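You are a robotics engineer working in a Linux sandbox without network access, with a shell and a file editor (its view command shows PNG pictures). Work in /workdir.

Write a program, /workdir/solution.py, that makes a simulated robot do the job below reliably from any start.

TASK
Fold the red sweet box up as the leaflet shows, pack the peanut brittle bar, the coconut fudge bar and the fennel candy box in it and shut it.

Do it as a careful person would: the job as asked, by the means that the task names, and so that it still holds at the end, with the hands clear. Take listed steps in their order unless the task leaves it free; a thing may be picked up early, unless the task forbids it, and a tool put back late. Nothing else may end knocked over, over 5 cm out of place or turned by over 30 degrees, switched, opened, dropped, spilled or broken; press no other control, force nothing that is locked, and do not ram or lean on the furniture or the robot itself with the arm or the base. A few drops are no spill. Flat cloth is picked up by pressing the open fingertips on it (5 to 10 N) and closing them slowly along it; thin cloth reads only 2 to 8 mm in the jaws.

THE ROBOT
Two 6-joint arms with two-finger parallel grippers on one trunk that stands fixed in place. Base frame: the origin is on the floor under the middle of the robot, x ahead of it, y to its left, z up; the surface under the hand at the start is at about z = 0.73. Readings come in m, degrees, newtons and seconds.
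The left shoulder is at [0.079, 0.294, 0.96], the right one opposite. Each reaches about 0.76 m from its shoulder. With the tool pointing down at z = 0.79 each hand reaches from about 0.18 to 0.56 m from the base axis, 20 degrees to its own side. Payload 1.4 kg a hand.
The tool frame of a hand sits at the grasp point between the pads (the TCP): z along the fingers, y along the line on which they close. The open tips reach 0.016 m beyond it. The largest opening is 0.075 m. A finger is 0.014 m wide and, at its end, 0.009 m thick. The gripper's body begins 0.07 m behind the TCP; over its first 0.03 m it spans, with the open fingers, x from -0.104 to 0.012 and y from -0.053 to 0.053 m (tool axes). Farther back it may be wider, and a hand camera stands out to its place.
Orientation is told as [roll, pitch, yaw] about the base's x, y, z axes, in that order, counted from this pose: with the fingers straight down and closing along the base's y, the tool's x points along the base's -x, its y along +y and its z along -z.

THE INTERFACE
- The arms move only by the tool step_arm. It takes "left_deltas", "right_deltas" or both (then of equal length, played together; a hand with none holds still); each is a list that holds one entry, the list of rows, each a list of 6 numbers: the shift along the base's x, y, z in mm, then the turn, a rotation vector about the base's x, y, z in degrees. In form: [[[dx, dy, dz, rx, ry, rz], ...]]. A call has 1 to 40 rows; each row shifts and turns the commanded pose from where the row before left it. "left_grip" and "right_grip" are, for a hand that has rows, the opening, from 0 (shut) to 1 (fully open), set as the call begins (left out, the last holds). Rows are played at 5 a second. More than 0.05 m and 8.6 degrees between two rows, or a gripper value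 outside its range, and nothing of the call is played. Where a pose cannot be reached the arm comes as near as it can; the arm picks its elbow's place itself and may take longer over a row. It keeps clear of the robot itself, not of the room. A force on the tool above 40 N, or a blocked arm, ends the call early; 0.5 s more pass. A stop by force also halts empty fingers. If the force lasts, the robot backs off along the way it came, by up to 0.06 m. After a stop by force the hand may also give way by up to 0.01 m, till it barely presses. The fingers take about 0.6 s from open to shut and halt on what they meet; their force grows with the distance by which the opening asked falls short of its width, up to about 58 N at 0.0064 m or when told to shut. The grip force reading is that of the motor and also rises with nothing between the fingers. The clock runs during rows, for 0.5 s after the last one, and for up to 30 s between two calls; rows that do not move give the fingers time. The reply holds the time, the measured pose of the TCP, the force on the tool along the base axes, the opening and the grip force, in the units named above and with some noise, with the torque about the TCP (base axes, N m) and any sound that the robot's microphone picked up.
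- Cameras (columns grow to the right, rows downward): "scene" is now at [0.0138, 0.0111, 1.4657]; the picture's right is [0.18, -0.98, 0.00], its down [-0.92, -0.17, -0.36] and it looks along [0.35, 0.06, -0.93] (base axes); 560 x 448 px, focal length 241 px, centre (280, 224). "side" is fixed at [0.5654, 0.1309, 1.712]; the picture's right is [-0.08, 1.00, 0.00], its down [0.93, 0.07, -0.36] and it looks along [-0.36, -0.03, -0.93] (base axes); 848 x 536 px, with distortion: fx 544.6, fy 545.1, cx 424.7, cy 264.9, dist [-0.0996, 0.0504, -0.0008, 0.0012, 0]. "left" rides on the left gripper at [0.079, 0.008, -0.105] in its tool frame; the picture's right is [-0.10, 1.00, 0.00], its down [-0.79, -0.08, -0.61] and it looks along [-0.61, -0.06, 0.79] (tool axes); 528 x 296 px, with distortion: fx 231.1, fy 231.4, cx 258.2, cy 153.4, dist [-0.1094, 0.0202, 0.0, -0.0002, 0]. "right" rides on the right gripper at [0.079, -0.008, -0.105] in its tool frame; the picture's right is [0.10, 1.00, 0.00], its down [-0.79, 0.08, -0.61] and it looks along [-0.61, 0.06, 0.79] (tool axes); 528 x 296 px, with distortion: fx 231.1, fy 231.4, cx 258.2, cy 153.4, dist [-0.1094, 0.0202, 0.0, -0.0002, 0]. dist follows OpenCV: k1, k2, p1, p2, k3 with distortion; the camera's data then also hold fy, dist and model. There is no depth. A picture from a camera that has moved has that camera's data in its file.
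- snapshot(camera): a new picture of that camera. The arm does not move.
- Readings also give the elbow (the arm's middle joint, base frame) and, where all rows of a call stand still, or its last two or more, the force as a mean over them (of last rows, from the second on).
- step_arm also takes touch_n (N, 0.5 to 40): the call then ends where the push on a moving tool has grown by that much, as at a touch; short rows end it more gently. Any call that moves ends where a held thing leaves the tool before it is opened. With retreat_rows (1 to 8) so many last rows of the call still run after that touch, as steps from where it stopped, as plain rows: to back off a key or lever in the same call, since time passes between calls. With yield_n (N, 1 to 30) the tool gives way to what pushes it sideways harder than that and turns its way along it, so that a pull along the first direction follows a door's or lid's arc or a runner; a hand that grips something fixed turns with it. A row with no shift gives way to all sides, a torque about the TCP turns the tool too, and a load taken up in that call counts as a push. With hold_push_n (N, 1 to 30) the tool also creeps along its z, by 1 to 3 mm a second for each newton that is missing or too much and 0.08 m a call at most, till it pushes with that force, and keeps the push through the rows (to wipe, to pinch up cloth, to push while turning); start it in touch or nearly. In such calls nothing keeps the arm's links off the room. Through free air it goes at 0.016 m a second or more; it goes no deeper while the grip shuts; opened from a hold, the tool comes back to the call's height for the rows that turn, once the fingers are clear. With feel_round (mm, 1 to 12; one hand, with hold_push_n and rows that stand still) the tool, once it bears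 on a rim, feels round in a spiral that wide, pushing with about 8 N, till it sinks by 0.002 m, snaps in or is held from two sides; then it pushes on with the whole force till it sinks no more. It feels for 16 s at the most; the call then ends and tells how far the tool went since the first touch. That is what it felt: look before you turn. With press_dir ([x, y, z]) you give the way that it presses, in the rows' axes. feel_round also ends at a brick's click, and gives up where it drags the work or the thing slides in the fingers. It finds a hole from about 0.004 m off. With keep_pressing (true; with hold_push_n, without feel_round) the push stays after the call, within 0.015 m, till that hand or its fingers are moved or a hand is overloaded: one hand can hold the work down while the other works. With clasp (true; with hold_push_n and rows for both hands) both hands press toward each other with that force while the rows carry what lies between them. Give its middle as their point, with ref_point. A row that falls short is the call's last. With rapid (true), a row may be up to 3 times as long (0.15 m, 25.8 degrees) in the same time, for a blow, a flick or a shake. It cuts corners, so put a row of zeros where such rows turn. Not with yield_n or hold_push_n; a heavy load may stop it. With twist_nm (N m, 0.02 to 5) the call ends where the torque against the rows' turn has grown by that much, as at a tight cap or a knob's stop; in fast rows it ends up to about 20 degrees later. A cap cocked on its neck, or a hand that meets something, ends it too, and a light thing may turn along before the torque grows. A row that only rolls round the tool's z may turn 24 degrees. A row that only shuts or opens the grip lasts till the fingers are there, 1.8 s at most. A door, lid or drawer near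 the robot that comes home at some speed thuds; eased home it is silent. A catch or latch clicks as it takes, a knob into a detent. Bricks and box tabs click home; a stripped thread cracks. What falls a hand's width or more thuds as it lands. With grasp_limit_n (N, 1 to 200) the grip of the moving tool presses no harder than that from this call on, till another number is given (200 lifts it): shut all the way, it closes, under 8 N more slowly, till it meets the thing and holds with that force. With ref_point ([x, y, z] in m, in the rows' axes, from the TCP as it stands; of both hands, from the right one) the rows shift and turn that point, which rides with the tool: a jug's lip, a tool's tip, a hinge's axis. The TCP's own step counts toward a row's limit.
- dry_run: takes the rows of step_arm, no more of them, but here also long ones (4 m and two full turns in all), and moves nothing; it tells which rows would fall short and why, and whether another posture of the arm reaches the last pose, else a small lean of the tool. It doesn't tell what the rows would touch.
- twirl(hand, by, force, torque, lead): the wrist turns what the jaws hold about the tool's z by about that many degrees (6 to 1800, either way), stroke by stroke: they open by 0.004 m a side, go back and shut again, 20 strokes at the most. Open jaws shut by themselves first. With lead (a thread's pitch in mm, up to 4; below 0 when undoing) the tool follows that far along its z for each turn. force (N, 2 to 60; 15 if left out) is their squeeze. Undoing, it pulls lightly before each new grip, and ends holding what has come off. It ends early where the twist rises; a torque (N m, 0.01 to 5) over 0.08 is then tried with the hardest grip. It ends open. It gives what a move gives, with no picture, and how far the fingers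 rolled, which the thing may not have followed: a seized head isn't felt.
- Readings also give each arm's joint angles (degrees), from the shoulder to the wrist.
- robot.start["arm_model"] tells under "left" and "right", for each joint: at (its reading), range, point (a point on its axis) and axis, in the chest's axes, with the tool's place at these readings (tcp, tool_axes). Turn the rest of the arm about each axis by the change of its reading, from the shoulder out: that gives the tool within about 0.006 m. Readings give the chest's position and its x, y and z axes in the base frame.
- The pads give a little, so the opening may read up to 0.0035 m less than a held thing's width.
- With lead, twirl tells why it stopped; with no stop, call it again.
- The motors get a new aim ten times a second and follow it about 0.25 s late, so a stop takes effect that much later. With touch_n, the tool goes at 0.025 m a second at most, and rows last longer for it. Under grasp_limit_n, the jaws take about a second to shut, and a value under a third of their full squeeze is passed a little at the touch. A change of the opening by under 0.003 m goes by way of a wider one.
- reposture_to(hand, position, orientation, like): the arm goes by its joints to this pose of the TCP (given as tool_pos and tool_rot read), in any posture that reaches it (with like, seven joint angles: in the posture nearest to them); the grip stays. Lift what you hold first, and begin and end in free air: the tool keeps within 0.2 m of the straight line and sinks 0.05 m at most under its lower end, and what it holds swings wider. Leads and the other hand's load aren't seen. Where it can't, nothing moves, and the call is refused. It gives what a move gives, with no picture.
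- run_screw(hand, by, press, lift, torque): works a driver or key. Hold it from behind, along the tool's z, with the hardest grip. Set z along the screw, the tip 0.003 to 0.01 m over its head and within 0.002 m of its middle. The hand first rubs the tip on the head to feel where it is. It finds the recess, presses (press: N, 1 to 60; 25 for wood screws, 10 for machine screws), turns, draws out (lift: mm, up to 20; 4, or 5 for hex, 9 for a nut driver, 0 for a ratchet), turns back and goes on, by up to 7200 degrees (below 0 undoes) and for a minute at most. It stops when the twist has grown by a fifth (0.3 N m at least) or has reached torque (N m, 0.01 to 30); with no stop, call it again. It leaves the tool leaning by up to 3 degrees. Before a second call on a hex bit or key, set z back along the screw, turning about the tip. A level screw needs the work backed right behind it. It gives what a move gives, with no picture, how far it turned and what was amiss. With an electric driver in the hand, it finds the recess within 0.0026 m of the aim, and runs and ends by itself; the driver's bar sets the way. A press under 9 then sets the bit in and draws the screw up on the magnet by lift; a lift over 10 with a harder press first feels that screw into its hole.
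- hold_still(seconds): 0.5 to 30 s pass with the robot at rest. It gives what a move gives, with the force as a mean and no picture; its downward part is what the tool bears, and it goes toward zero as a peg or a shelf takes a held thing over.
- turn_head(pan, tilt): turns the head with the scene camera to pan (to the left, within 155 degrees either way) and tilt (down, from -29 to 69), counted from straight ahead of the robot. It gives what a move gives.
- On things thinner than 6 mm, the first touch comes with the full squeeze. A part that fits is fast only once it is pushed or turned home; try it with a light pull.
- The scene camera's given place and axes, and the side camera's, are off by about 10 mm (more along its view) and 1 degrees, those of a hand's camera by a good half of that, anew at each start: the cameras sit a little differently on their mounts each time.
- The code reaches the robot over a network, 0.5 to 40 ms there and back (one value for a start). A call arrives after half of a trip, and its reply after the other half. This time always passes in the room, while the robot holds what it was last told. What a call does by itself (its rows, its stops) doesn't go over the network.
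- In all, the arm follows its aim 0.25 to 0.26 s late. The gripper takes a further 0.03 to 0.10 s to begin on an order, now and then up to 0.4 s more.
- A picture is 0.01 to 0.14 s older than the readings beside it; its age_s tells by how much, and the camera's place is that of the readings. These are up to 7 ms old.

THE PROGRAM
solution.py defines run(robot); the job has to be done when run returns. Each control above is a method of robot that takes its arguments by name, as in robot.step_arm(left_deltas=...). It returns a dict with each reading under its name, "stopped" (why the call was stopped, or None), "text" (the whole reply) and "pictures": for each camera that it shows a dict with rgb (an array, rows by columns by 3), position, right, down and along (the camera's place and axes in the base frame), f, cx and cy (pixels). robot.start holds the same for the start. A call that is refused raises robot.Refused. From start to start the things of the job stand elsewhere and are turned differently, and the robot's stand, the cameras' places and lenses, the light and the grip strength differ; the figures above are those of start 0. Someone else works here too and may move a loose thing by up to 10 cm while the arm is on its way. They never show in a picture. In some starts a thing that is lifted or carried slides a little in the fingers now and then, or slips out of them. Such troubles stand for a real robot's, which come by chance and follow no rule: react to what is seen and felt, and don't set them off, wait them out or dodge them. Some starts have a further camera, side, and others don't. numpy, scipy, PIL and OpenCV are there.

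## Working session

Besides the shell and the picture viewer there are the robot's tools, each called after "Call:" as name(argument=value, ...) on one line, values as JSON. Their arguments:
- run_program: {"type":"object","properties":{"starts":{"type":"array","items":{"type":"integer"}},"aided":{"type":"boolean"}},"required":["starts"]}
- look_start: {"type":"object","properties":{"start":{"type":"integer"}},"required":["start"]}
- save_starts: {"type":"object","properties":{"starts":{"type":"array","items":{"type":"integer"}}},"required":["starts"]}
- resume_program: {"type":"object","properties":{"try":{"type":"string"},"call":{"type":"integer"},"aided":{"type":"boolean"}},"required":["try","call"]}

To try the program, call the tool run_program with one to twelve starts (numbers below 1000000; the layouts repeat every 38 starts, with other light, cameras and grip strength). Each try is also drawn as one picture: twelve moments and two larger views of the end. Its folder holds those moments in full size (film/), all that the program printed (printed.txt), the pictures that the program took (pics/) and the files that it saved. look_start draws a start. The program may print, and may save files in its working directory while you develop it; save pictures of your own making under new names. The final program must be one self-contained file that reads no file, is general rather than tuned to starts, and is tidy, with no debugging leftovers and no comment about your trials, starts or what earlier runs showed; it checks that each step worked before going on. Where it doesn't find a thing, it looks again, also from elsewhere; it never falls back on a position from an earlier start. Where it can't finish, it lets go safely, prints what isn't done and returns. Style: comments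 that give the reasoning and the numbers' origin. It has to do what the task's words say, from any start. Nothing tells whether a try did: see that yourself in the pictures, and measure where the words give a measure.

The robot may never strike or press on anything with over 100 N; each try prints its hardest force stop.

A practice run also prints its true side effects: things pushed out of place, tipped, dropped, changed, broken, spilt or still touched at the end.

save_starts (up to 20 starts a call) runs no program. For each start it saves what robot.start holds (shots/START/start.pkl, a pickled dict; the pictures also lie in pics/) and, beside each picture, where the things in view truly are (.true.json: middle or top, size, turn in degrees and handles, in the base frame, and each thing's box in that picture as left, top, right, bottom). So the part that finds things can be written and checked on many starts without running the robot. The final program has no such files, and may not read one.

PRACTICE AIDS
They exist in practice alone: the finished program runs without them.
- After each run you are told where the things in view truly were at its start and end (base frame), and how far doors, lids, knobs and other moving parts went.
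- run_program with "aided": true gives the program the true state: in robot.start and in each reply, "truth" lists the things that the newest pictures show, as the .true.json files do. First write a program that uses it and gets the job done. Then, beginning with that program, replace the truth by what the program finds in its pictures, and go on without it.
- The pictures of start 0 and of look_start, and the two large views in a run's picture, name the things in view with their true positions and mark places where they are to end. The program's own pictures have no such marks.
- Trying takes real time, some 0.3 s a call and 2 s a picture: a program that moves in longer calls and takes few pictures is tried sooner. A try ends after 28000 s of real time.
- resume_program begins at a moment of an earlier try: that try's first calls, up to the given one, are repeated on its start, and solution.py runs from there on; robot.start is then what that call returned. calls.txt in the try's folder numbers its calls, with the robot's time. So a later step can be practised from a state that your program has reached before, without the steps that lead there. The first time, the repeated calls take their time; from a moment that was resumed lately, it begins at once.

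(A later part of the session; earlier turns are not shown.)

```bash
cd /workdir; cat src/80_fold.py
```

```text
# ---------------------------------------------------------------------------------------------------- folding

# A crease springs back to about 0.6 x (the greatest angle that it has had - 11), a little less after a short hold.
# So whatever has to stand upright by itself is folded to 150 or more and held there.

FINE_FINGER = finger_points(2, 56)
CORNER = np.array([6, 0, 16.])      # the edge of the fingertips that is lowest when the hand leans toward its camera


def touch(name, angles, spot, turn, width=0):
    """The pose with these axes in which a fingertip over a spot of a panel just touches its outside.

    With open jaws, it is the finger at +y that touches.
    """
    pose = panel(name, angles)
    point = fingertip(width)
    fingers = FINE_FINGER + Y * width / 2 if width else np.vstack([FINE_FINGER, FINE_FINGER * (1, -1, 1)])
    flat = (fingers - point) @ turn[:3, :3].T @ pose[:3, :3] + (*spot, 0)
    over = SHEET.read(OUTSIDE[NAMES.index(name)], flat) <= 0
    return at(put(pose, np.array([*spot, -flat[over, 2].max()])), turn, point)


def fingertip(width):
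    return TIP + Y * (width / 2 + 4.5) if width else TIP


def keyed(keys, value):
    """Interpolate in a table whose first column rises."""
    first, *others = np.transpose(keys)
    return [np.interp(value, first, column) for column in others]


class Straddle:
    """Lifts a panel that lies flat. One finger stands against its edge, the other presses on its crease; they squeeze
    the panel between them and tilt it up about the crease. It then stays high enough for a finger to get under it."""

    def __init__(self, edge, out, turn, tilt):
        self.edge, self.out, self.turn, self.tilt = np.array([*edge, 0.]), out, turn, tilt
        self.sign = np.sign(turn[:3, 1] @ out)              # which finger is the outer one
        self.outer = np.array([5, self.sign * OPEN / 2, 16])

    def leaning(self, angle):
        return screw(twist(np.cross(self.out, Z)), angle) @ self.turn

    def inner(self, width):
        return np.array([5, -self.sign * (width / 2 + 9), 16])

    def poses(self):
        first = at(self.edge + 4 * self.out, self.leaning(-6), self.outer)
        return [first, moved(first, 30 * Z), self.pressing()[1]]

    def pressing(self):
        return [at(self.edge - self.out, self.leaning(-2.5), self.outer),
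                at(self.edge - 68 * self.out, self.leaning(self.tilt), self.inner(55))]

    def play(self, hand):
        first, out = self.poses()[0], self.out
        hand.approach(moved(first, 30 * Z), OPEN)
        hand.job.fresh = False
        hand.move(moved(first, np.outer([8, 2], Z)), step=6)
        hand.move(first, force=.5, point=self.outer)
        hand.move(moved(first, -5 * out), force=-.5 * (Z + out), point=self.outer, step=3)
        hand.move(self.pressing()[0], force=14, point=(5, -10 * self.sign, 16))
        hand.move(grip=0, squeeze=9, wait=5)
        if hand.width < 55:                                 # the outer finger slid over the edge
            hand.move(backed(hand.there(), 8), force=0, grip=OPEN, step=8)
            hand.move(backed(hand.there(), 40), step=20)
            return
        inner = self.inner(hand.width)
        foot = put(hand.here(), inner) * (1, 1, 0) + CARD * Z
        hand.move(at(foot, self.leaning(-2.5), inner), force=18, point=inner, grip=0, squeeze=17)
        tilts = np.r_[0, np.linspace(4, self.tilt, 8)]
        hand.move(at(foot + np.outer(tilts, out) / 10, self.leaning(tilts), inner))
        if hand.width > 48:
            hand.job.wait(2)
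        foot += 8 * out
        if hand.width < 25:                                 # the jaws have slipped shut; opened under load they would jam
            hand.move(force=0)
        hand.move(at(foot + 6 * Z, self.leaning(self.tilt), inner), force=0, grip=OPEN, step=8)
        hand.move(at(foot + np.outer([8, 8, 50], Z), self.leaning([self.tilt - 15, 10, 0]), inner))


def scoop_poses(grip, angle, length, reach):
    """The way into the pinch grip(angle, reach) of a panel at this angle, the lower finger passing under its edge."""
    aim = max(angle, 45)
    pose = grip(aim, reach + 4)
    below = -pose[:3, 1] * np.sign(pose[2, 1])
    first = moved(pose, below * max(length * sin(aim - angle) - 18, 0))
    return [backed(first, 34), first, pose, grip(aim, reach)]


def scoop(hand, poses):
    hand.approach(poses[0], 50)
    hand.job.fresh = False
    hand.move(poses[1], step=12)
    hand.move(*poses[2:], grip=18, step=4)
    shut_jaws(hand)


def release(hand, width, distance):
    hand.move(grip=width, wait=2)
    hand.move(backed(hand.there(), distance))


# ---- leaflet step 2: the front and back walls

def front_pinch(angle, reach=44):
    return pinch('front', {'front': angle}, (-35, -59 - reach), rx(90) @ tilted(15, 0, 90))


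def back_pinch(angle, reach=39):
    """The back wall is taken by its ear. Past 140 the ears' lower edges jam on the side panels unless they bend back."""
    angles = {'back': angle, 'back ear': np.interp(angle, (100, 145), (0, -23))}
    return pinch('back ear', angles, (127, 59 + reach), rx(-90) @ tilted(22, 0, -90))


def overfolding_place(hand, wall, grip):
    """Where the hand can fold a wall right over; None if sweets had to be set aside for it first."""
    job, needs = hand.job, Needs(hand, [grip(angle) for angle in (90, 120, 156)])
    place, _ = best_place(job, [needs], job.angles | {wall: 90})
    return None if make_way(job, lying(*way_to(job, place).T), needs.poses) else place


def overfold(hand, grip, start, place, end, force, point):
    """Fold a long wall over and bring it back upright. The table bears the push, so the box needs no holding."""
    bend(hand, grip, start, 90, 5)
    reach = put(hand.here(), TIP)[2] - CARD / 2             # how deep the jaws really hold
    if hand.other.holding:
        hand.other.retreat()                                # the lid is about to swing over that hand
        hand.other.park()
    hand.move(force=3)
    carry(hand, place, 3)
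    bend(hand, partial(grip, reach=reach), 90, 120, 5)
    bend(hand, partial(grip, reach=reach), 120, end, force, point)
    hand.job.wait(12)
    bend(hand, partial(grip, reach=reach), end, 88, 0)
    release(hand, 24, 50)


def fold_front(job):
    angle = job.angles['front']
    lift = Straddle((job.rng.uniform(18, 26), -59 - 65 * cos(angle)), -Y, rz(5) @ tilted(15, 0, 90), 48)
    poses = scoop_poses(front_pinch, max(angle, 18), 67, 44) + [front_pinch(90)]
    if angle < 18:
        hand = lay_out(job, poses + lift.poses(), lift.pressing())
    else:
        hand = lay_out(job, poses, []) if angle < 60 else arrange(job, poses)
    if hand and angle < 18:
        lift.play(hand)
        hand.expect({'front': 24})
    elif hand and (place := overfolding_place(hand, 'front', front_pinch)) is not None:
        scoop(hand, scoop_poses(front_pinch, job.angles['front'], 67, 44))
        job.expect({'front': 88, 'front ear': -20, 'left front ear': -20}, {'front': 65, 'front ear': 0, 'left front ear': 0})
        overfold(hand, front_pinch, max(angle, 45), place, 155, 7, TIP)


def fold_back(job):
    def lift(angle):
        """The back wall's only free edge is that of its ear, in the notch beside the lid's wing."""
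        return Straddle((117, 59 + 61 * cos(angle)), Y, rz(-10.7) @ tilted(10, 0, 90), 48)

    angle = job.angles['back']
    if angle < 17:
        hand = arrange(job, lift(angle).poses(), pressing=lift(angle).pressing(), held=True)
        lift(job.angles['back']).play(hand)
        return hand.expect({'back': 20 if angle > 8 else 13, 'back ear': 7})
    hand = arrange(job, scoop_poses(back_pinch, angle, 57, 39) + [back_pinch(90)], held=angle < 60)
    angle, place = job.angles['back'], overfolding_place(hand, 'back', back_pinch)
    if angle > 15 and place is not None:
        scoop(hand, scoop_poses(back_pinch, angle, 57, 39))
        job.expect({'back': 88, 'back ear': -9, 'left back ear': -9}, {'back': 65})
        overfold(hand, back_pinch, max(angle, 45), place, 156, 9, 45 * Z)       # the push acts at the ear's crease


# ---- step 3: the ears

# The hand's lean, pitch and yaw at each angle of the ear: it keeps clear of the other panels.
EAR_KEYS = {'back': [(-15, 50, 0, 15), (10, 50, 0, 15), (35, 50, 20, 15), (60, 50, 30, 15), (85, 40, 38, 15),
                     (110, 24, 38, 15), (130, 20, 38, 12), (175, 20, 38, 4)],
            'front': [(-15, 30, 0, -55), (10, 30, 0, -55), (60, 12, 3, -55), (110, 20, 10, -55), (175, 20, 0, -55)]}


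def fold_ear(job, side, wall):
    """A fingertip sweeps the ear round. It pushes low and far out, or the wall would lean instead."""
    name, end = wall + ' ear', 1 if wall == 'back' else -1

    def pose_at(angle):
        return touch(name, {wall: job.angles[wall], name: angle}, (137, 75 * end), tilted(*keyed(EAR_KEYS[wall], angle)))

    poses = [moved(pose_at(-25), (45, 0, 35)), moved(pose_at(70), (60, 0, 30))]
    hand = arrange(job, poses + [pose_at(angle) for angle in (-25, 10, 35, 60, 85, 110, 152)], [side], held=True)
    start = min(hand.angles[name] - 15, 60)
    hand.approach(moved(pose_at(start), (45, 0, 35)), 0)
    hand.expect({name: 92})
    hand.move(pose_at(start), step=15)
    for angle in ramp(start, 152, 5):
        poses = [pose_at(part) for part in ramp(angle - (152 - start) / 5, angle, 3)]
        hand.move(*poses, force=-1.6 * vector(sin(angle), end * cos(angle), 0))
    job.wait(4)
    hand.move(*[pose_at(angle) for angle in ramp(152, 110, 4)], force=0)
    hand.move(pose_at(85), moved(pose_at(70), [(0, 0, 0), (20, 0, 5), (60, 0, 30)]))


def straighten_back(job, side):
    """Folding the ears pushes the back wall out, which lifts its ears into the way of the side walls. Pull it up by the lid."""
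    def pose_at(back, lid):
        return pinch('lid', {'back': back, 'lid': lid}, (68, 205), rx(-90) @ tilted(62, 0, 90))

    start = job.angles['back'], job.angles['lid']
    hand = arrange(job, [backed(pose_at(*start), 95), pose_at(*start), pose_at(95, 5)], [side], held=True)
    start = job.angles['back'], job.angles['lid']
    hand.approach(backed(pose_at(*start), 95), 40)
    hand.expect({'back': 87, 'lid': 0})
    hand.move(pose_at(*start), step=15)
    shut_jaws(hand)
    bend(hand, pose_at, start, (95, 5), -2 * Y)
    job.wait(3)
    bend(hand, pose_at, (95, 5), (88, 0), 0)
    release(hand, 40, 95)


# ---- steps 4 and 5: the double side walls

def side_angles(outer, top, inner):
    return {'outer': outer, 'top': top, 'inner': inner}


ROLLED, SPRUNG = side_angles(90, 81, 99), side_angles(52, 45, 68)       # a side wall locked, and one that sprang open again


def side_pinch(total, reach=40, outer=0):
    rest = (total - outer) / 2
    return pinch('inner', side_angles(outer, rest, rest), (165.1 + reach, 0), tilted(90, 30))


def top_pinch(outer, top, depth=160):
    """So deep a pinch that the jaws hold the narrow top strip, and its outer crease bends."""
    return pinch('top', side_angles(outer, top, 0), (depth, -8), tilted(90, 22), CORNER)


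def crease_side(job, side):
    """Raise the outer wall, and fold the top crease: it is stiffer than the inner one and would stay flat in the roll."""
    def lift(total):
        return Straddle((165 + 63.4 * cos(total), job.rng.uniform(-20, -10)), X, rz(-5) @ tilted(0, 25), 44)

    def measure():
        return [job.angles[on_side(name, side)] for name in ('outer', 'top', 'inner')]

    poses = scoop_poses(side_pinch, 15, 66, 40) + [side_pinch(104, outer=92), top_pinch(50, 0), top_pinch(10, 95)]
    hand = arrange(job, poses + lift(0).poses(), [side], lift(0).pressing(), held=True)
    outer, total = measure()[0], sum(measure())
    if total < 13:
        lift(total).play(hand)
        return hand.expect({'outer': outer, 'inner': 22})
    scoop(hand, scoop_poses(lambda angle, reach: side_pinch(angle, reach, outer), total, 66, 40))
    hand.expect(side_angles(49, 47, 6), side_angles(45, 2, 10))

    def pose_at(outer, total):
        return side_pinch(total, outer=outer)

    bend(hand, pose_at, (outer, max(total, 45)), (92, 104), -X)
    job.wait(3)
    bend(hand, pose_at, (92, 104), (50, 70), 0)
    hand.move(grip=30, wait=2)
    hand.move(top_pinch(47, 14, 200), top_pinch(47, 10, 175), top_pinch(47, 8), step=10)
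    hand.move(top_pinch(47, 3), grip=10)
    shut_jaws(hand)
    last = 47, 3
    for angles, push, seconds in (((35, 35), 4, 0), ((10, 95), 6, 6), ((60, 45), 0, 0), ((91, 15), -2, 6), ((55, 50), 0, 0)):
        bend(hand, top_pinch, last, angles, push * vector(sin(angles[0]), 0, -cos(angles[0])))
        last = angles
        if seconds:
            job.wait(seconds)
    hand.move(grip=34, wait=2)
    hand.move(moved(backed(hand.there(), 80), [(-8, 0, 0), (70, 0, 10)]))


def cage(outer, top, inner):
    """The pose and opening with one fingertip on the outer wall and one on the inner wall, over the top."""
    angles = side_angles(outer, top, inner)
    low = put(panel('outer', angles), vector(122.3, -8, 0))
    highs = put(panel('inner', angles), vector(165.1 + np.arange(15, 40), -8, 0))
    high = highs[np.abs(norm(highs - low) - 72).argmin()]
    width = min(norm(high - low), 72)
    lean = min(atan2(high[2] - low[2], low[0] - high[0]), 70)
    return at(high, tilted(lean, 25), CORNER + Y * width / 2), width


def astride(height, width=9):
    """The jaws upright astride the double wall, the outer pad on its outside."""
    return at((94.8, -8, height), tilted(0, 25), CORNER - Y * width / 2)


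def roll_side(job, side):
    """The jaws roll the inner wall over the ears, squeeze the two walls together and press the tabs into their slots."""
    poses = [cage(50, 43, 13)[0], cage(90, 43, 13)[0], cage(91, 77, 62)[0], astride(22)]
    hand = arrange(job, poses + [backed(poses[0], 57)], [side], [astride(22)], held=True)
    outer, top, inner = (hand.angles[name] for name in ('outer', 'top', 'inner'))
    start = backed(cage(outer, top + 3, inner + 2)[0], 12)
    hand.approach(backed(start, 45), 72)
    hand.expect(ROLLED, SPRUNG)
    hand.move(start, step=15)
    for part, push in zip(np.split(ramp(outer, 90, 8), 2), (3, 6)):
        poses, widths = zip(*[cage(angle, top + 3, inner + 2) for angle in part])
        hand.move(*poses, force=-push * X, point=CORNER - Y * 36, step=8, turn=4)
    for total, angle, push in ((170, 62, 6), (190, 70, 5), (210, 74, 4), (230, 77, 3)):
        if total > 90 + top + inner or total == 230:
            pose, width = cage(91, angle, total - 91 - angle)
            hand.move(pose, grip=width, force=vector(-push, 0, -2), point=CORNER - Y * width / 2, step=6, turn=4)
    press_tabs(hand)


def press_tabs(hand):
    # The tabs drag on the floor for the last degrees, which takes the full squeeze, low down.
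    job = hand.job
    hand.move(astride(22, 34), grip=34, force=vector(-2, 0, -4), step=4, wait=2)
    hand.move(astride(22, 22), grip=22, force=-2 * X, wait=2)
    hand.move(astride(22), grip=0, force=0, wait=5)
    if hand.width < 12:
        # A hard squeeze holds the inner wall up by friction; under a light one it can be pushed down.
        hand.move(grip=0, squeeze=14, wait=4)
        for height, push in ((22, 12), (21, 18), (19, 22)):
            if not tabs_clicked(job):
                hand.move(astride(height), force=push, step=2, wait=2)
    hand.move(force=0)
    hand.move(grip=30, wait=3)
    hand.move(backed(hand.there(), 75), step=15)


def press_side(job, side):
    """For a side wall that stands rolled up, but is only wedged."""
    hand = arrange(job, [backed(astride(22, 34), 75), astride(22)], [side], [astride(22)], held=True)
    hand.approach(backed(astride(22, 34), 75), 34)
    hand.expect(ROLLED, SPRUNG)
    hand.move(backed(astride(22, 34), 15), step=12)
    press_tabs(hand)


def tabs_clicked(job):
    return job.clicks >= 2 * len(job.locked) + 2


def rolled_up(job, side):
    angles = job.hands[side].angles
    return angles['outer'] > 82 and angles['outer'] + angles['top'] + angles['inner'] > 255


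def fold_side(job, side):
    angles = job.hands[side].angles
    for wall in ('back', 'front'):
        if angles[wall + ' ear'] < 65 and angles['outer'] < 15:     # it has been knocked out again
            return fold_ear(job, side, wall)
    pulls = 0 if job.done[-1:] != [straighten_back] else 1 if job.done[-2:] != [straighten_back] * 2 else 2
    if rolled_up(job, side):
        step = press_side
    elif angles['outer'] < 30 or angles['top'] + angles['inner'] < 35:
        step = crease_side
    elif angles['back'] < (84.5, 81, 0)[pulls]:
        step = straighten_back
    else:
        step = roll_side
    step(job, side)
    job.done.append(step)


def side_locked(job, side):
    """A side wall is locked when both its tabs have clicked, or when it stays rolled up though pressed twice more."""
    if side not in job.locked and rolled_up(job, side) and (tabs_clicked(job) or job.done[-2:] == [press_side] * 2):
        job.locked.append(side)
        job.clicks, job.done = 2 * len(job.locked), []
        job.angles |= {on_side(name, side): angle for name, angle in (ROLLED | {'front ear': 90, 'back ear': 90}).items()}
    return side in job.locked


# ---- steps 6 and 7: wings, flap and lid

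def fold_wing(job, side):
    """One finger sweeps the wing round from behind; the jaws then squeeze it flat on the lid."""
    def turn():
        return rx(job.angles['back'] - 90) @ tilted(62, 0, 90)

    def pose_at(angle):
        # At first the push bends the lid forward with the wing.
        angles = {'back': job.angles['back'] + 4 * max(cos(angle), 0), 'lid': 8 * cos(max(angle, 0)), 'wing': angle}
        return touch('wing', angles, (128, 181), turn(), 55)

    def squeezing():
        return at(put(panel('lid', {'back': job.angles['back']}), vector(42, 181, 5)), turn())

    poses = [moved(backed(pose_at(-30), 40), 30 * X), pose_at(-30), pose_at(50), pose_at(135), squeezing()]
    hand = arrange(job, poses, [side], held=True)
    start = min(hand.angles['wing'] - 30, 20)
    hand.approach(moved(backed(pose_at(start), 40), 30 * X), 55)
    hand.expect({'wing': 100})
    hand.move(pose_at(start), step=15)
    push = 4
    for end in (20, 50, 90, 135):
        direction = -vector(sin(end), cos(end), 0)
        hand.move(*map(pose_at, ramp(start, end, 4)), force=push * direction, point=fingertip(55), step=12)
        start, push = end, hand.insist(fingertip(55), direction)
    hand.move(squeezing(), force=0, grip=0, wait=4)
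    job.wait(4)
    hand.move(grip=60, wait=2)
    hand.move(moved(hand.there(), (75, -10, 0)), step=15)
    hand.move(backed(hand.there(), 40))


def fold_flap(job):
    def pose_at(lid, flap):
        return pinch('flap', {'back': job.angles['back'], 'lid': lid, 'flap': flap}, (0, 271.5), rx(-90) @ tilted(35, 0, 90))

    hand = arrange(job, [moved(backed(pose_at(0, 0), 40), 25 * Z), pose_at(0, 0), pose_at(-6, 88)] + shutting_poses())
    start = job.angles['lid'], job.angles['flap']
    hand.approach(moved(backed(pose_at(*start), 40), 25 * Z), 40)
    hand.expect({'flap': 47, 'lid': 0})
    hand.move(backed(pose_at(*start), 30), pose_at(*start), step=15)
    shut_jaws(hand)
    hand.move(force=6)
    bend(hand, pose_at, start, (-6, 88), 6)
    job.wait(3)
    bend(hand, pose_at, (-6, 88), (0, 48), 0)
    release(hand, 34, 55)


def on_flap(back, lid, flap, reach):
    return put(panel('flap', {'back': back, 'lid': lid, 'flap': flap}), vector(0, 238.5 + reach, 0))


def roof(lid, reach, pitch):
    """The pose and opening with the fingertips on the roof that the lid makes with the flap, folded to 114."""
    front, across, top = on_flap(90, lid, 114, reach), vector(0, cos(pitch), sin(pitch)), panel('lid', {'back': 90, 'lid': lid})
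    width = (top[:3, 3] - front) @ top[:3, 2] / (across @ top[:3, 2])
    return at(front + across * width / 2, rx(pitch) @ tilted(35, 0, 90), CORNER), width


def shutting_poses():
    first = at(on_flap(90, 0, 47, 33), tilted(35, 0, 90), CORNER + 27 * Y)
    return [moved(first, 50 * Z), first, roof(36, 42, 0)[0], roof(66, 39, 14)[0], pressing_pose(10)]


def pressing_pose(y):
    return at((0, y, 68), tilted(35, 0, 90), CORNER - Y * OPEN / 2)


def tuck_lid(job):
    """One finger bends the flap under the lid, and the two keep it so while they lower the lid. So the flap's tip
    comes down inside the front wall; then the rear finger presses the lid home."""
    hand = arrange(job, shutting_poses())
    back, lid, flap = (job.angles[name] for name in ('back', 'lid', 'flap'))

    def pose_at(more, flap, width, reach=33):
        return at(on_flap(back, lid + more, flap, reach), tilted(35, 0, 90), CORNER + Y * width / 2)

    hand.approach(moved(pose_at(0, flap, 54), (0, -1, 53)), 54)
    hand.expect({'lid': 90, 'flap': 88})
    hand.move(moved(pose_at(0, flap, 54), (0, 4, 8)), step=15)
    hand.move(pose_at(2, max(flap, 65), 54), pose_at(6, 92, 54), force=5, point=CORNER + 27 * Y, step=10)
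    hand.move(pose_at(8, 97, 40, 38), grip=40, wait=1)
    pose, width = roof(lid + 12, 42, 0)
    hand.move(pose, force=vector(0, 2.5, -6), point=CORNER, step=6, wait=3)
    for angle, reach, pitch in ((25, 42, 0), (36, 42, 0), (46, 42, 5), (56, 41, 10), (66, 39, 14)):
        if angle > lid + 16:
            pose, width = roof(angle, reach, pitch)
            hand.move(pose, grip=width, force=vector(0, 1.5, -6), point=CORNER, step=8)
    for _ in range(5):
        short = put(hand.here(), CORNER + Y * width / 2)[2] - 72       # lower, the flap is well inside the front wall
        if short < 2:
            break
        hand.move(moved(hand.there(), -min(short + 2, 8) * Z), step=4)
    rear, open_rear = CORNER - Y * hand.width / 2, CORNER - Y * OPEN / 2
    spot = put(hand.here(), rear)
    hand.move(at(spot, rx(4) @ tilted(35, 0, 90), rear), force=4, point=open_rear, step=4)
    hand.move(at(spot, tilted(35, 0, 90), open_rear), grip=OPEN, step=4)
    press_home(hand, spot[1] - 6)


def press_home(hand, y):
    hand.move(pressing_pose(y), force=7, point=CORNER - Y * OPEN / 2, step=5)
    hand.insist(CORNER - Y * OPEN / 2, -Z, 12)
    hand.job.wait(8)
    hand.move(force=0)
    hand.move(moved(hand.there(), (0, -5, 70)), step=15)


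def shut_lid(job):
    if job.angles['lid'] < 62:
        return tuck_lid(job)
    hand = arrange(job, [pressing_pose(-10), moved(pressing_pose(-10), 60 * Z)])
    hand.approach(moved(pressing_pose(-10), 60 * Z), OPEN)
    hand.expect({'lid': 90, 'flap': 88})
    press_home(hand, -10)
```

```bash
cd /workdir; cat dev.py; cat lg.py; ls runs | tail -15; ls runs/095_start4
```

```text
"""Development hooks: logging, truth, pickled state."""
import sys,os,pickle,time,traceback,json,glob
sys.path.insert(0,'/workdir')
import built as B
from built import *
np.set_printoptions(precision=1,suppress=True,linewidth=220)
TRUTH={'front':'front wall','back':'back wall','lid':'lid','flap':'tuck flap'}
for n,w in (('','right'),('left ','left')): TRUTH.update({n+'front ear':w+' front ear',n+'back ear':w+' back ear',n+'outer':w+' outer wall',n+'top':w+' wall top',n+'inner':w+' inner wall',n+'wing':w+' lid wing'})
class D: n=0; truth={}; clock=0; log=None; shown={}; verbose=True
def log(*a):
    if D.log is None: D.log=open('log.txt','a')
    print(D.n,f'{D.clock:.0f}s',*a,file=D.log,flush=True)
def take(r):
    for t in r.get('truth') or []: D.truth[t['name'].replace('red sweet box ','')]=dict(t,n=D.n)
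    D.clock=r.get('clock',D.clock)
def true_box(T=None):
    T=T or D.truth; t=T['red sweet box']; y=t['yaw']; L,R=T.get('left outer wall'),T.get('right outer wall')
    if L and R and L.get('n')==R.get('n')==t.get('n'):
        d=np.array(R['centre'])-L['centre']; y2=atan2(d[1],d[0])
        if abs(wrap(y2-y))<.7: y=y2
    return lying(t['centre'][0]*1000,t['centre'][1]*1000,y)@shift(-Y*59*(1-cos(t['tilt'])))
def true_angles(T=None): T=T or D.truth; return {k:T[n]['now'] for k,n in TRUTH.items() if n in T}|{'base':T['red sweet box']['tilt']}
def true_sweet(n,T=None): t=(T or D.truth)[n]; return lying(t['centre'][0]*1000,t['centre'][1]*1000,t['yaw'])
def state(job):
    return dict(job={k:v for k,v in job.__dict__.items() if k not in ('robot','hands')},hands={s:{k:v for k,v in h.__dict__.items() if k!='job'} for s,h in job.hands.items()},n=D.n,truth=dict(D.truth))
def save(job,tag=''):
    os.makedirs('st',exist_ok=True); pickle.dump(state(job),open(f'st/{D.n:04d}{tag}.pkl','wb'))
def load(path,robot=None):
    S=pickle.load(open(path,'rb')); job=Job.__new__(Job); job.__dict__.update(S['job']); job.robot=robot; job.hands={}
    for s,d in S['hands'].items(): h=Hand.__new__(Hand); h.__dict__.update(d); h.job=job; job.hands[s]=h
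    D.n=S['n']; D.truth=S['truth']
    if robot:
        take(robot.start)
        for h in job.hands.values(): h.read(robot.start)
    return job
def _slim(self):
    d={k:v for k,v in self.__dict__.items() if k not in ('redness','card','rgb','patches')}; d['png']=cv2.imencode('.png',self.rgb)[1]; return d
def _fat(self,d):
    self.__dict__.update(d); self.rgb=cv2.imdecode(d['png'],1); del self.png; self.develop()
View.__getstate__=_slim; View.__setstate__=_fat
def hook(cls,name):
    def deco(f):
        old=getattr(cls,name); setattr(cls,name,lambda *a,**k:f(old,*a,**k)); return f
    return deco
@hook(Job,'call')
def _(old,job,control,**k):
    r=old(job,control,**k); D.n+=1; take(r)
    if control=='dry_run':
        if 'fall short' in r['text']: log('DRY',r['text'][:150])
        return r
    odd={k:v for k,v in r.items() if not any(k.endswith(e) for e in ('stopped','text','clock','_pos','_rot','_force','mean force','_torque','_width','angles','_elbow','z of','chest position','chest axes','tilt','truth','pictures','so far','taken'))}
    if odd or r.get('stopped'): log('NOTE',r.get('stopped') or '',odd)
    return r
@hook(Hand,'snap')
def _(old,hand):
    v=old(hand); v.n=D.n; v.truth=dict(D.truth); os.makedirs('views',exist_ok=True); pickle.dump(v,open(f'views/{D.n:04d}.pkl','wb')); return v
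def changes():
    now={k:round(v) for k,v in true_angles().items()}; ch={k:v for k,v in now.items() if abs(v-D.shown.get(k,0))>1}; D.shown={**D.shown,**ch}
    return ' '.join(f"{k.replace('left ','L').replace(' ','')}={v}" for k,v in ch.items())
@hook(Hand,'go')
def _(old,hand,*a,**k):
    f=sys._getframe(2)
    while f.f_code.co_name in ('move','go','_','<lambda>','approach'): f=f.f_back
    r=old(hand,*a,**k)
    if D.verbose:
        job=hand.job; s=f'{f.f_code.co_name}:{f.f_lineno} {hand.name[0]}'; pt=hand.point if hand.force.any() else TIP; e=put(hand.pose(),pt)-put(hand.aim,pt)
        if job.box is not None:
            M=(job.box@hand.mirror)[:3,:3].T; s+=f' {np.rint(put(hand.here(),put(hand.flip,pt))).astype(int)} err{np.rint(M@e).astype(int)}{np.rint(difference(hand.here(),hand.there())[3:]).astype(int)} F{M@hand.force}'
        s+=f' w{hand.width:.1f} {changes()}'+(f' R{norm(np.array(r[hand.name+"_force"])):.0f}' if norm(hand.force)>10 else '')
        if D.G is not None: d=place_of(inv(job.box)@D.G@true_box()); s+=f" | box{d} t{D.truth['red sweet box']['tilt']}"
        log(s)
    return r
def main(f):
    def run(robot):
        take(robot.start); t0=time.time()
        try: f(robot)
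        except Exception as e:
            log(traceback.format_exc()); print('EXC',D.n,repr(e),traceback.format_exc().split('\n')[-4].strip())
        print('calls',D.n,'clock',round(D.clock),'real',round(time.time()-t0),'cpu',round(time.process_time()))
    return run
# ---- aided tracking: log the tracker's error, fall back on the truth when it is wrong
D.G=None; D.aid=False; D.troubles=0; D.most=6; D.until=1e9
class Enough(Exception): pass
def errors(box,angles,G,T=None):
    tb=G@true_box(T); ta=true_angles(T); d=place_of(inv(tb)@box); e={k:angles[k]-v for k,v in ta.items()}
    for n in ('','left '):
        if n+'inner' in e and n+'top' in e: e[n+'inner']+=e[n+'top']; e[n+'top']/=4
    return d,e,tb,ta
@hook(Job,'survey')
def _(old,job):
    old(job)
    if 'red sweet box' in D.truth:
        D.G=job.G=job.box@inv(true_box()); log('SURVEY',place_of(D.G),[(n[:6],place_of(inv(D.G@true_sweet(n))@p)) for n,p in job.sweets.items() if n in D.truth])
    save(job,'survey')
@hook(Job,'track')
def _(old,job,views):
    os.makedirs('looks',exist_ok=True); t=time.process_time()
    pickle.dump(dict(box=job.box,angles=job.angles,outcomes=job.outcomes,locked=list(job.locked),packed={n:job.sweets[n] for n in job.packed},views=[v.n for v in views],truth=dict(D.truth),G=D.G,
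        hold={s:(h.holding,h.pose()) for s,h in job.hands.items()}),open(f'looks/{D.n:04d}.pkl','wb'))
    fit=old(job,views); s='LOOK '+(f"{len(views)}v {fit.matched} {fit.share:.2f} {fit.stray:.3f} {'' if fit.sound else 'UNSOUND '}cpu{time.process_time()-t:.1f} ")
    if D.G is None:
        log(s,*( [place_of(fit.box)+(0,0,90),' '.join(f"{k.replace('left ','L').replace(' ','')}={v:.0f}" for k,v in fit.angles.items() if abs(v)>3)] if fit else [])); return fit
    T={k:t for k,t in D.truth.items() if t['n']>=views[0].n-1 or k=='red sweet box'}
    d,e,tb,ta=errors(fit.box if fit else job.box,fit.angles if fit else job.angles,D.G,T); bad={k:round(v) for k,v in e.items() if abs(v)>3.5}
    wrong=fit.sound and (max([abs(v) for v in e.values()]+[0])>8 or norm(d[:2])>6 or abs(d[2])>2.5)
    log(s,place_of(tb)+(0,0,90),'err',d,bad,'WRONG' if wrong else '')
    if wrong and D.aid:
        fit.box=tb; fit.angles={**job.angles,**ta}
    return fit
@hook(Job,'recover')
def _(old,job):
    if sys.exc_info()[0]:
        log('TROUBLE',repr(sys.exc_info()[1]),[f'{f.name}:{f.lineno}' for f in traceback.extract_tb(sys.exc_info()[2]) if f.name not in ('_','<lambda>')][1:]); D.troubles+=1
        if D.troubles>D.most: raise Enough('troubles')
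    old(job)
def traced(name,after):
    f=getattr(B,name)
    def g(*a,**k): r=f(*a,**k); after(r,*a); return r
    setattr(B,name,g)
traced('best_place',lambda r,job,*a:log('PLACE',r[0]+(0,0,90),r[1].hand.name,rate(job,r[0][None],r[1],*a[1:])))
def _persist(job,reached,step,tries,old=B.persist):
    name=getattr(step,'func',step).__name__.replace('<lambda>','survey')+str(getattr(step,'args',(0,))[1:]).replace(',)',')').replace(' ','').replace("'",''); log('STAGE',name); n=[0]
    def counted():
        n[0]+=1; log('TRY',name,n[0]); D.job=job
        if D.clock>D.until: raise Enough('clock')
        if n[0]>D.tries.get(name.split('(')[0],3): raise Enough('tries '+name)
        if job.tints: save(job)
        step()
    ok=old(job,reached,counted,tries); D.report.append(f"{name.replace('fold_','')[:14]}:{n[0]}{'' if ok else '!'}"); return ok
D.tries={'fold_front':11,'fold_side':9,'fold_back':6}
B.persist=_persist; D.report=[]
B.print=lambda *a:log('PRINT',*a)
def whole(robot):
    try: B.run(robot)
    finally: print(' '.join(D.report),'troubles',D.troubles)
"""lg.py run start [from [to]] : filtered log"""
import sys,re
run,start=sys.argv[1:3]; a=[int(x) for x in sys.argv[3:] if x.isdigit()]
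for l in open(f'runs/{int(run):03d}_start{start}/log.txt'):
    m=re.match(r'(\d+) ',l); n=int(m.group(1)) if m else None
    l=re.sub(r'\[ +','[',re.sub(r' +',' ',l)).replace('. ',' ').replace('.]',']').replace('-0 ','0 ').replace('-0]','0]').replace(' F[0 0 0]','').replace(' t0','').replace(' | box',' |')
    if a:
        if n is not None and a[0]<=n<=(a[1] if len(a)>1 else 1e9): print(l[:200],end='' if len(l)<=200 else '\n')
    elif re.search('TROUBLE|LOOK|STAGE|NOTE|PLACE|DRY|Error',l): print(l[:200],end='' if len(l)<=200 else '\n')
092_start9
093_start16
094_start0
095_start0
095_start1
095_start10
095_start11
095_start14
095_start22
095_start3
095_start34
095_start4
095_start6
095_start7
095_start8
calls.txt
film
film.png
log.txt
looks
pics
printed.txt
solution.py
st
views
```

```bash
cd /workdir; python3 lg.py 95 4 835 900
```

```text
835 1590s fold_flap:2281 r [-1 76 215] err[-1 0 2][0 0 0] F[0 0 -6] w2.2 |[2.4 2.2 -0.2]
836 1595s bend:1452 r [-1 56 188] err[-1 -1 2][0 0 0] F[0 0 -6] w2.2 flap=86 base=6 |[2.4 1.9 -0.2] t6
838 1600s bend:1452 r [0 53 206] err[0 -2 2][0 0 0] w2.2 lid=-2 flap=48 base=0 |[2.4 2.2 -0.2]
839 1602s release:1964 r [0 54 204] err[0 -1 0][0 0 0] w34.0 |[2.4 2.2 -0.2]
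840 1603s release:1965 r [30 25 242] err[-2 0 5][0 0 0] w34.0 |[2.4 2.2 -0.2]
842 1606s travel:667 r [61 -29 170] err[1 -2 0][-1 -1 0] w74.7 |[2.4 2.2 -0.2]
845 1609s travel:667 r [22 -57 233] err[-2 -1 0][0 -1 0] w74.7 |[2.4 2.2 -0.2]
846 1609s LOOK 2v 392 0.67 0.001 cpu4.9 [377.3 -21.3 -7 ] err [-0.5 0.2 -0.1] {'lid': 4} 
846 1609s STAGE shut_lid()
846 1609s TRY shut_lid() 1
846 1609s PLACE [377.6 -20.8 -7 ] right [12]
848 1622s travel:667 r [-5 76 263] err[0 0 1][0 0 0] w53.6 |[0.5 -0.2 0.1]
849 1623s tuck_lid:2319 r [-5 80 216] err[0 -1 0][0 0 0] w53.6 |[0.5 -0.2 0.1]
850 1625s tuck_lid:2320 r [1 21 177] err[1 -5 -3][-2 -1 0] F[0 0 -5] w53.7 lid=9 flap=94 |[0.5 -0.2 0.1]
851 1626s tuck_lid:2321 r [1 6 171] err[1 -5 -3][-2 -1 0] F[0 0 -5] w39.6 lid=13 flap=98 |[0.5 -0.2 0.1]
852 1628s tuck_lid:2323 r [1 26 156] err[1 9 4][1 0 -1] F[0 2.5 -6 ] w40.2 flap=115 |[0.5 -0.2 0.1]
853 1630s tuck_lid:2327 r [2 11 142] err[2 6 3][1 0 -1] F[0 1.5 -6 ] w48.5 back=89 lid=21 |[0.5 -0.2 0.1]
854 1632s tuck_lid:2327 r [3 -4 127] err[3 2 3][0 0 -1] F[0 1.5 -6 ] w50.1 back=91 lid=34 flap=111 |[0.9 4.9 0.1]
855 1633s tuck_lid:2327 r [3 -10 110] err[3 3 1][0 -1 -1] F[0 1.5 -6 ] w53.7 lid=44 flap=113 |[0.9 4.9 0.1]
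856 1634s tuck_lid:2327 r [2 -15 97] err[2 2 1][0 -1 -1] F[0 1.5 -6 ] w57.1 lid=54 |[0.9 4.9 0.1]
857 1635s tuck_lid:2327 r [3 -12 82] err[3 6 0][1 -1 0] F[0 1.5 -6 ] w61.8 lid=63 flap=115 |[0.9 4.9 0.1]
858 1636s tuck_lid:2335 r [3 28 95] err[0 3 5][1 0 0] F[0 0 -4] w61.8 lid=56 |[0.9 4.9 0.1]
859 1637s tuck_lid:2336 r [3 25 91] err[0 7 1][2 -1 0] F[0 0 -4] w75.2 lid=58 flap=102 |[0.9 4.9 0.1]
860 1639s press_home:2341 r [2 25 90] err[2 12 22][2 0 -1] F[0 0 -7] w75.2 lid=60 |[0.9 4.9 0.1]
861 1640s insist:603 r [2 24 87] err[2 12 19][2 0 -1] F[0 0 -11] w75.2 R26 |[0.9 4.9 0.1]
863 1649s press_home:2344 r [-11 -13 92] err[-6 12 20][3 2 -1] w75.1 flap=99 |[-5.3 6.1 -0.9]
864 1651s press_home:2345 r [-7 -29 145] err[-2 2 4][0 0 0] w74.7 lid=36 flap=67 |[-5.3 6.1 -0.9]
866 1654s travel:667 r [79 -30 189] err[0 -2 1][0 0 0] w74.7 lid=34 |[-5.3 6.1 -0.9]
869 1657s travel:667 r [41 8 137] err[6 -10 5][-2 -1 0] w74.5 lid=38 flap=80 |[-6.8 10 0.1]
870 1657s LOOK 2v 137 0.39 0.028 UNSOUND cpu12.7 [388.3 -15.3 -7 ] err [-0.7 -1.4 -1.3] {'back': 7, 'lid': 52, 'flap': 8} 
872 1672s travel:667 r [34 -54 261] err[-1 0 2][0 0 0] w74.5 lid=34 flap=67 |[-6.9 11 0.1]
873 1672s LOOK 3v 225 0.39 0.012 UNSOUND cpu23.3 [389.3 -15.3 -7 ] err [-0.6 -0.8 0.1] {'front': -4, 'back': 7, 'lid': 56, 'flap': 21} 
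875 1698s travel:667 r [32 -12 159] err[-1 0 2][0 0 0] w74.5 |[-6.9 11 0.1]
876 1698s LOOK 4v 314 0.40 0.031 UNSOUND cpu26.2 [389.3 -15.3 -7 ] err [-0.7 -1.2 0.2] {'lid': 56, 'flap': 7} 
878 1727s travel:667 r [75 -53 245] err[0 -1 1][-1 0 0] w74.5 |[-6.9 11 0.1]
879 1727s LOOK 3v 338 0.56 0.010 UNSOUND cpu9.5 [389.3 -15.3 -7 ] err [-0.2 -0.9 0.1] {'lid': 59, 'flap': 14} 
881 1739s travel:667 r [17 2 160] err[0 -1 1][0 0 0] w74.5 |[-6.9 11 0.1]
882 1739s LOOK 4v 407 0.53 0.007 UNSOUND cpu12.2 [389.3 -15.3 -7 ] err [-0.3 -0.8 0.1] {'lid': 59, 'flap': 11} 
884 1753s travel:667 r [-34 -95 238] err[1 0 1][0 -1 0] w74.5 |[-6.9 11 0.1]
885 1753s LOOK 3v 402 0.66 0.001 cpu8.5 [389.3 -15.3 -7 ] err [0.8 0.3 0.3] {'lid': 59, 'flap': 13} WRONG
887 1763s PRINT The box is packed and shut.
```

```bash
cd /workdir; for s in 0 1 3 4 6 7 8 10 11 14 22 34; do echo "== $s"; grep -E "NOTE" runs/095_start$s/log.txt | grep -v click | cut -c1-170 | head -12; done
```

```text
== 0
146 188s NOTE  {'the left forearm leant on something, up to 13 N': ''}
147 189s NOTE  {'the left forearm leant on something, up to 14 N': ''}
== 1
180 289s NOTE stopped in row 3 (right hand): the force on the tool passed its limit at 40 N (the readings are from after the stop); the commanded pose is now the measured
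327 551s NOTE  {'the left forearm leant on something, up to 13 N': ''}
328 552s NOTE  {'the left forearm leant on something, up to 13 N': ''}
355 596s NOTE  {'the left forearm leant on something, up to 10 N': ''}
356 597s NOTE  {'the left forearm leant on something, up to 10 N': ''}
379 631s NOTE  {'the left forearm leant on something, up to 9 N': ''}
380 632s NOTE  {'the left forearm leant on something, up to 9 N': ''}
== 3
365 656s NOTE  {'the left forearm leant on something, up to 6 N': ''}
366 657s NOTE  {'the left forearm leant on something, up to 7 N': ''}
367 658s NOTE  {'the left forearm leant on something, up to 6 N': ''}
491 871s NOTE  {'the left forearm leant on something, up to 5 N': ''}
723 1446s NOTE stopped in row 3 (right hand): the held thing left the tool; the commanded pose is now the measured one {'stopped in row 3 (right hand)': 'the held thing l
769 1539s NOTE stopped in row 5 (right hand): the held thing left the tool; the commanded pose is now the measured one {'stopped in row 5 (right hand)': 'the held thing l
801 1598s NOTE  {'left hand out of reach, approached as far as the arm can': "row 1 (row 1: the arm would meet the robot's body; short by 0.024 m and 1.0 degrees)"}
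== 4
308 554s NOTE  {'left hand out of reach, approached as far as the arm can': 'row 1 (row 1: the arm would meet the other arm; short by 0.021 m and 4.0 degrees)'}
604 1234s NOTE stopped in row 2 (right hand): the held thing left the tool; the commanded pose is now the measured one {'stopped in row 2 (right hand)': 'the held thing l
607 1238s NOTE stopped in row 3 (right hand): the held thing left the tool; the commanded pose is now the measured one {'stopped in row 3 (right hand)': 'the held thing l
710 1406s NOTE  {'the left forearm leant on something, up to 11 N': ''}
== 6
522 999s NOTE stopped in row 2 (left hand): the held thing left the tool; the commanded pose is now the measured one {'stopped in row 2 (left hand)': 'the held thing left
652 1269s NOTE stopped in row 3 (right hand): the held thing left the tool; the commanded pose is now the measured one {'stopped in row 3 (right hand)': 'the held thing l
689 1330s NOTE  {'the left forearm leant on something, up to 7 N': ''}
709 1364s NOTE  {'the left forearm leant on something, up to 5 N': ''}
710 1365s NOTE  {'the left forearm leant on something, up to 10 N': ''}
711 1367s NOTE  {'the left forearm leant on something, up to 5 N': ''}
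== 7
219 366s NOTE stopped in row 9 (right hand): the arm was blocked; the commanded pose is now the measured one {'stopped in row 9 (right hand)': 'the arm was blocked; the c
304 582s NOTE  {'right hand out of reach, approached as far as the arm can': "row 8 (row 8: the arm would meet the robot's body; short by 0.005 m and 4.0 degrees)"}
== 8
636 1260s NOTE stopped in row 3 (left hand): the held thing left the tool; the commanded pose is now the measured one {'stopped in row 3 (left hand)': 'the held thing lef
770 1536s NOTE stopped in row 3 (right hand): the held thing left the tool; the commanded pose is now the measured one {'stopped in row 3 (right hand)': 'the held thing l
== 10
486 918s NOTE stopped in row 3 (left hand): the held thing left the tool; the commanded pose is now the measured one {'stopped in row 3 (left hand)': 'the held thing left
579 1103s NOTE stopped in row 3 (right hand): the held thing left the tool; the commanded pose is now the measured one {'stopped in row 3 (right hand)': 'the held thing l
583 1108s NOTE stopped in row 6 (right hand): the held thing left the tool; the commanded pose is now the measured one {'stopped in row 6 (right hand)': 'the held thing l
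677 1277s NOTE  {'the left forearm leant on something, up to 18 N': ''}
== 11
380 694s NOTE  {'the left forearm leant on something, up to 8 N': ''}
381 694s NOTE  {'the left forearm leant on something, up to 15 N': ''}
382 695s NOTE  {'the left forearm leant on something, up to 12 N': ''}
383 697s NOTE  {'the left forearm leant on something, up to 5 N': ''}
498 950s NOTE stopped in row 3 (left hand): the held thing left the tool; the commanded pose is now the measured one {'stopped in row 3 (left hand)': 'the held thing left
501 954s NOTE stopped in row 3 (left hand): the held thing left the tool; the commanded pose is now the measured one {'stopped in row 3 (left hand)': 'the held thing left
598 1146s NOTE stopped in row 3 (right hand): the held thing left the tool; the commanded pose is now the measured one {'stopped in row 3 (right hand)': 'the held thing l
601 1148s NOTE stopped in row 3 (right hand): the held thing left the tool; the commanded pose is now the measured one {'stopped in row 3 (right hand)': 'the held thing l
604 1151s NOTE stopped in row 3 (right hand): the held thing left the tool; the commanded pose is now the measured one {'stopped in row 3 (right hand)': 'the held thing l
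== 14
131 204s NOTE stopped in row 1 (right hand): the force on the tool passed its limit at 40 N (the readings are from after the stop); the commanded pose is now the measured
348 616s NOTE  {'the left forearm leant on something, up to 5 N': ''}
349 617s NOTE  {'the left forearm leant on something, up to 4 N': ''}
632 1245s NOTE stopped in row 3 (right hand): the held thing left the tool; the commanded pose is now the measured one {'stopped in row 3 (right hand)': 'the held thing l
722 1404s NOTE stopped in row 11 (left hand): the arm was blocked (forearm on something outside); the commanded pose is now the measured one {'the left forearm leant on s
729 1414s NOTE  {'the left forearm leant on something, up to 15 N': ''}
730 1415s NOTE  {'the left forearm leant on something, up to 15 N': ''}
913 1715s NOTE stopped (right hand): the force on the tool passed its limit at 40 N (the readings are from after the stop); the commanded pose is now the measured one {'s
== 22
389 726s NOTE  {'the left forearm leant on something, up to 10 N': ''}
390 727s NOTE  {'the left forearm leant on something, up to 10 N': ''}
391 728s NOTE  {'the left forearm leant on something, up to 6 N': ''}
392 728s NOTE  {'the left forearm leant on something, up to 5 N': ''}
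393 730s NOTE  {'the left forearm leant on something, up to 5 N': ''}
394 731s NOTE  {'the left forearm leant on something, up to 4 N': ''}
417 769s NOTE  {'the left forearm leant on something, up to 9 N': ''}
572 1113s NOTE stopped in row 3 (left hand): the held thing left the tool; the commanded pose is now the measured one {'stopped in row 3 (left hand)': 'the held thing lef
692 1358s NOTE stopped in row 3 (right hand): the held thing left the tool; the commanded pose is now the measured one {'stopped in row 3 (right hand)': 'the held thing l
750 1472s NOTE  {'the left forearm leant on something, up to 12 N': ''}
961 1848s NOTE stopped in row 3 (left hand): the held thing left the tool; the commanded pose is now the measured one {'stopped in row 3 (left hand)': 'the held thing lef
== 34
268 447s NOTE  {'right hand out of reach, approached as far as the arm can': "row 8 (row 8: the arm would meet the robot's body; short by 0.004 m and 4.0 degrees)"}
```

```bash
cd /workdir; for s in 0 6 14 22; do echo == $s; cat runs/095_start$s/printed.txt | tail -8 | cut -c1-400; done; sed -n '146p;147p' runs/095_start0/calls.txt | cut -c1-400; ls runs/095_start0/st | head -30; ls runs/095_start0/film; cat runs/095_start0/pics/*left.json | head -c 600
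```

```text
== 0
survey():1 troubles 3
EXC 259 Enough('tries fold_front()') if n[0]>D.tries.get(name.split('(')[0],3): raise Enough('tries '+name)
calls 259 clock 375 real 565 cpu 54
== 6
survey():1 front():6 back():3 ear(1,back):1 ear(1,front):1 ear(-1,back):1 ear(-1,front):1 side(-1):4 side(1):5 pack(peanutbri:1 pack(coconutfu:1 pack(fennelcan:1 wing(1):1 wing(-1):1 flap():1 shut_lid():2 troubles 0
calls 901 clock 1694 real 3287 cpu 275
== 14
survey():1 front():6 back():3 ear(1,back):1 ear(1,front):1 ear(-1,back):1 ear(-1,front):1 side(-1):4 side(1):4 pack(peanutbri:1 pack(coconutfu:1 pack(fennelcan:2 wing(1):2 wing(-1):1 flap():1 shut_lid():1 troubles 2
calls 929 clock 1743 real 3134 cpu 321
== 22
survey():1 front():5 back():3 ear(1,back):1 ear(1,front):1 ear(-1,back):2 ear(-1,front):1 side(-1):5 side(1):5 pack(peanutbri:1 pack(coconutfu:1 pack(fennelcan:1 wing(1):2 wing(-1):1 flap():1 shut_lid():2 troubles 1
calls 990 clock 1925 real 3703 cpu 374
146 188.0 s step_arm
147 188.8 s reposture_to
0080.pkl
0080survey.pkl
0100.pkl
0119.pkl
0132.pkl
0161.pkl
0174.pkl
0187.pkl
0198.pkl
0213.pkl
0230.pkl
0241.pkl
00_0s.png
01_18s.png
02_53s.png
03_76s.png
04_97s.png
05_119s.png
06_151s.png
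07_181s.png
08_213s.png
09_258s.png
10_324s.png
11_375s.png
{"position": [0.2697, 0.1964, 1.0458], "right": [0.1, 0.995, 0.0036], "down": [0.78, -0.0807, 0.6205], "along": [0.6176, -0.0593, -0.7842], "f": 231.1, "cx": 258.2, "cy": 153.4, "fy": 231.4, "dist": [-0.1094, 0.0202, 0.0, -0.0002, 0], "model": "radial", "age_s": 0.016}{"position": [0.2695, 0.1959, 1.0458], "right": [0.1002, 0.9949, 0.0037], "down": [0.7798, -0.0809, 0.6207], "along": [0.6178, -0.0593, -0.784], "f": 231.1, "cx": 258.2, "cy": 153.4, "fy": 231.4, "dist": [-0.1094, 0.0202, 0.0, -0.0002, 0], "model": "radial", "age_s": 0.024}{"position": [0.2602, 0.2597, 1.0338], "right": [0.335, 0
```

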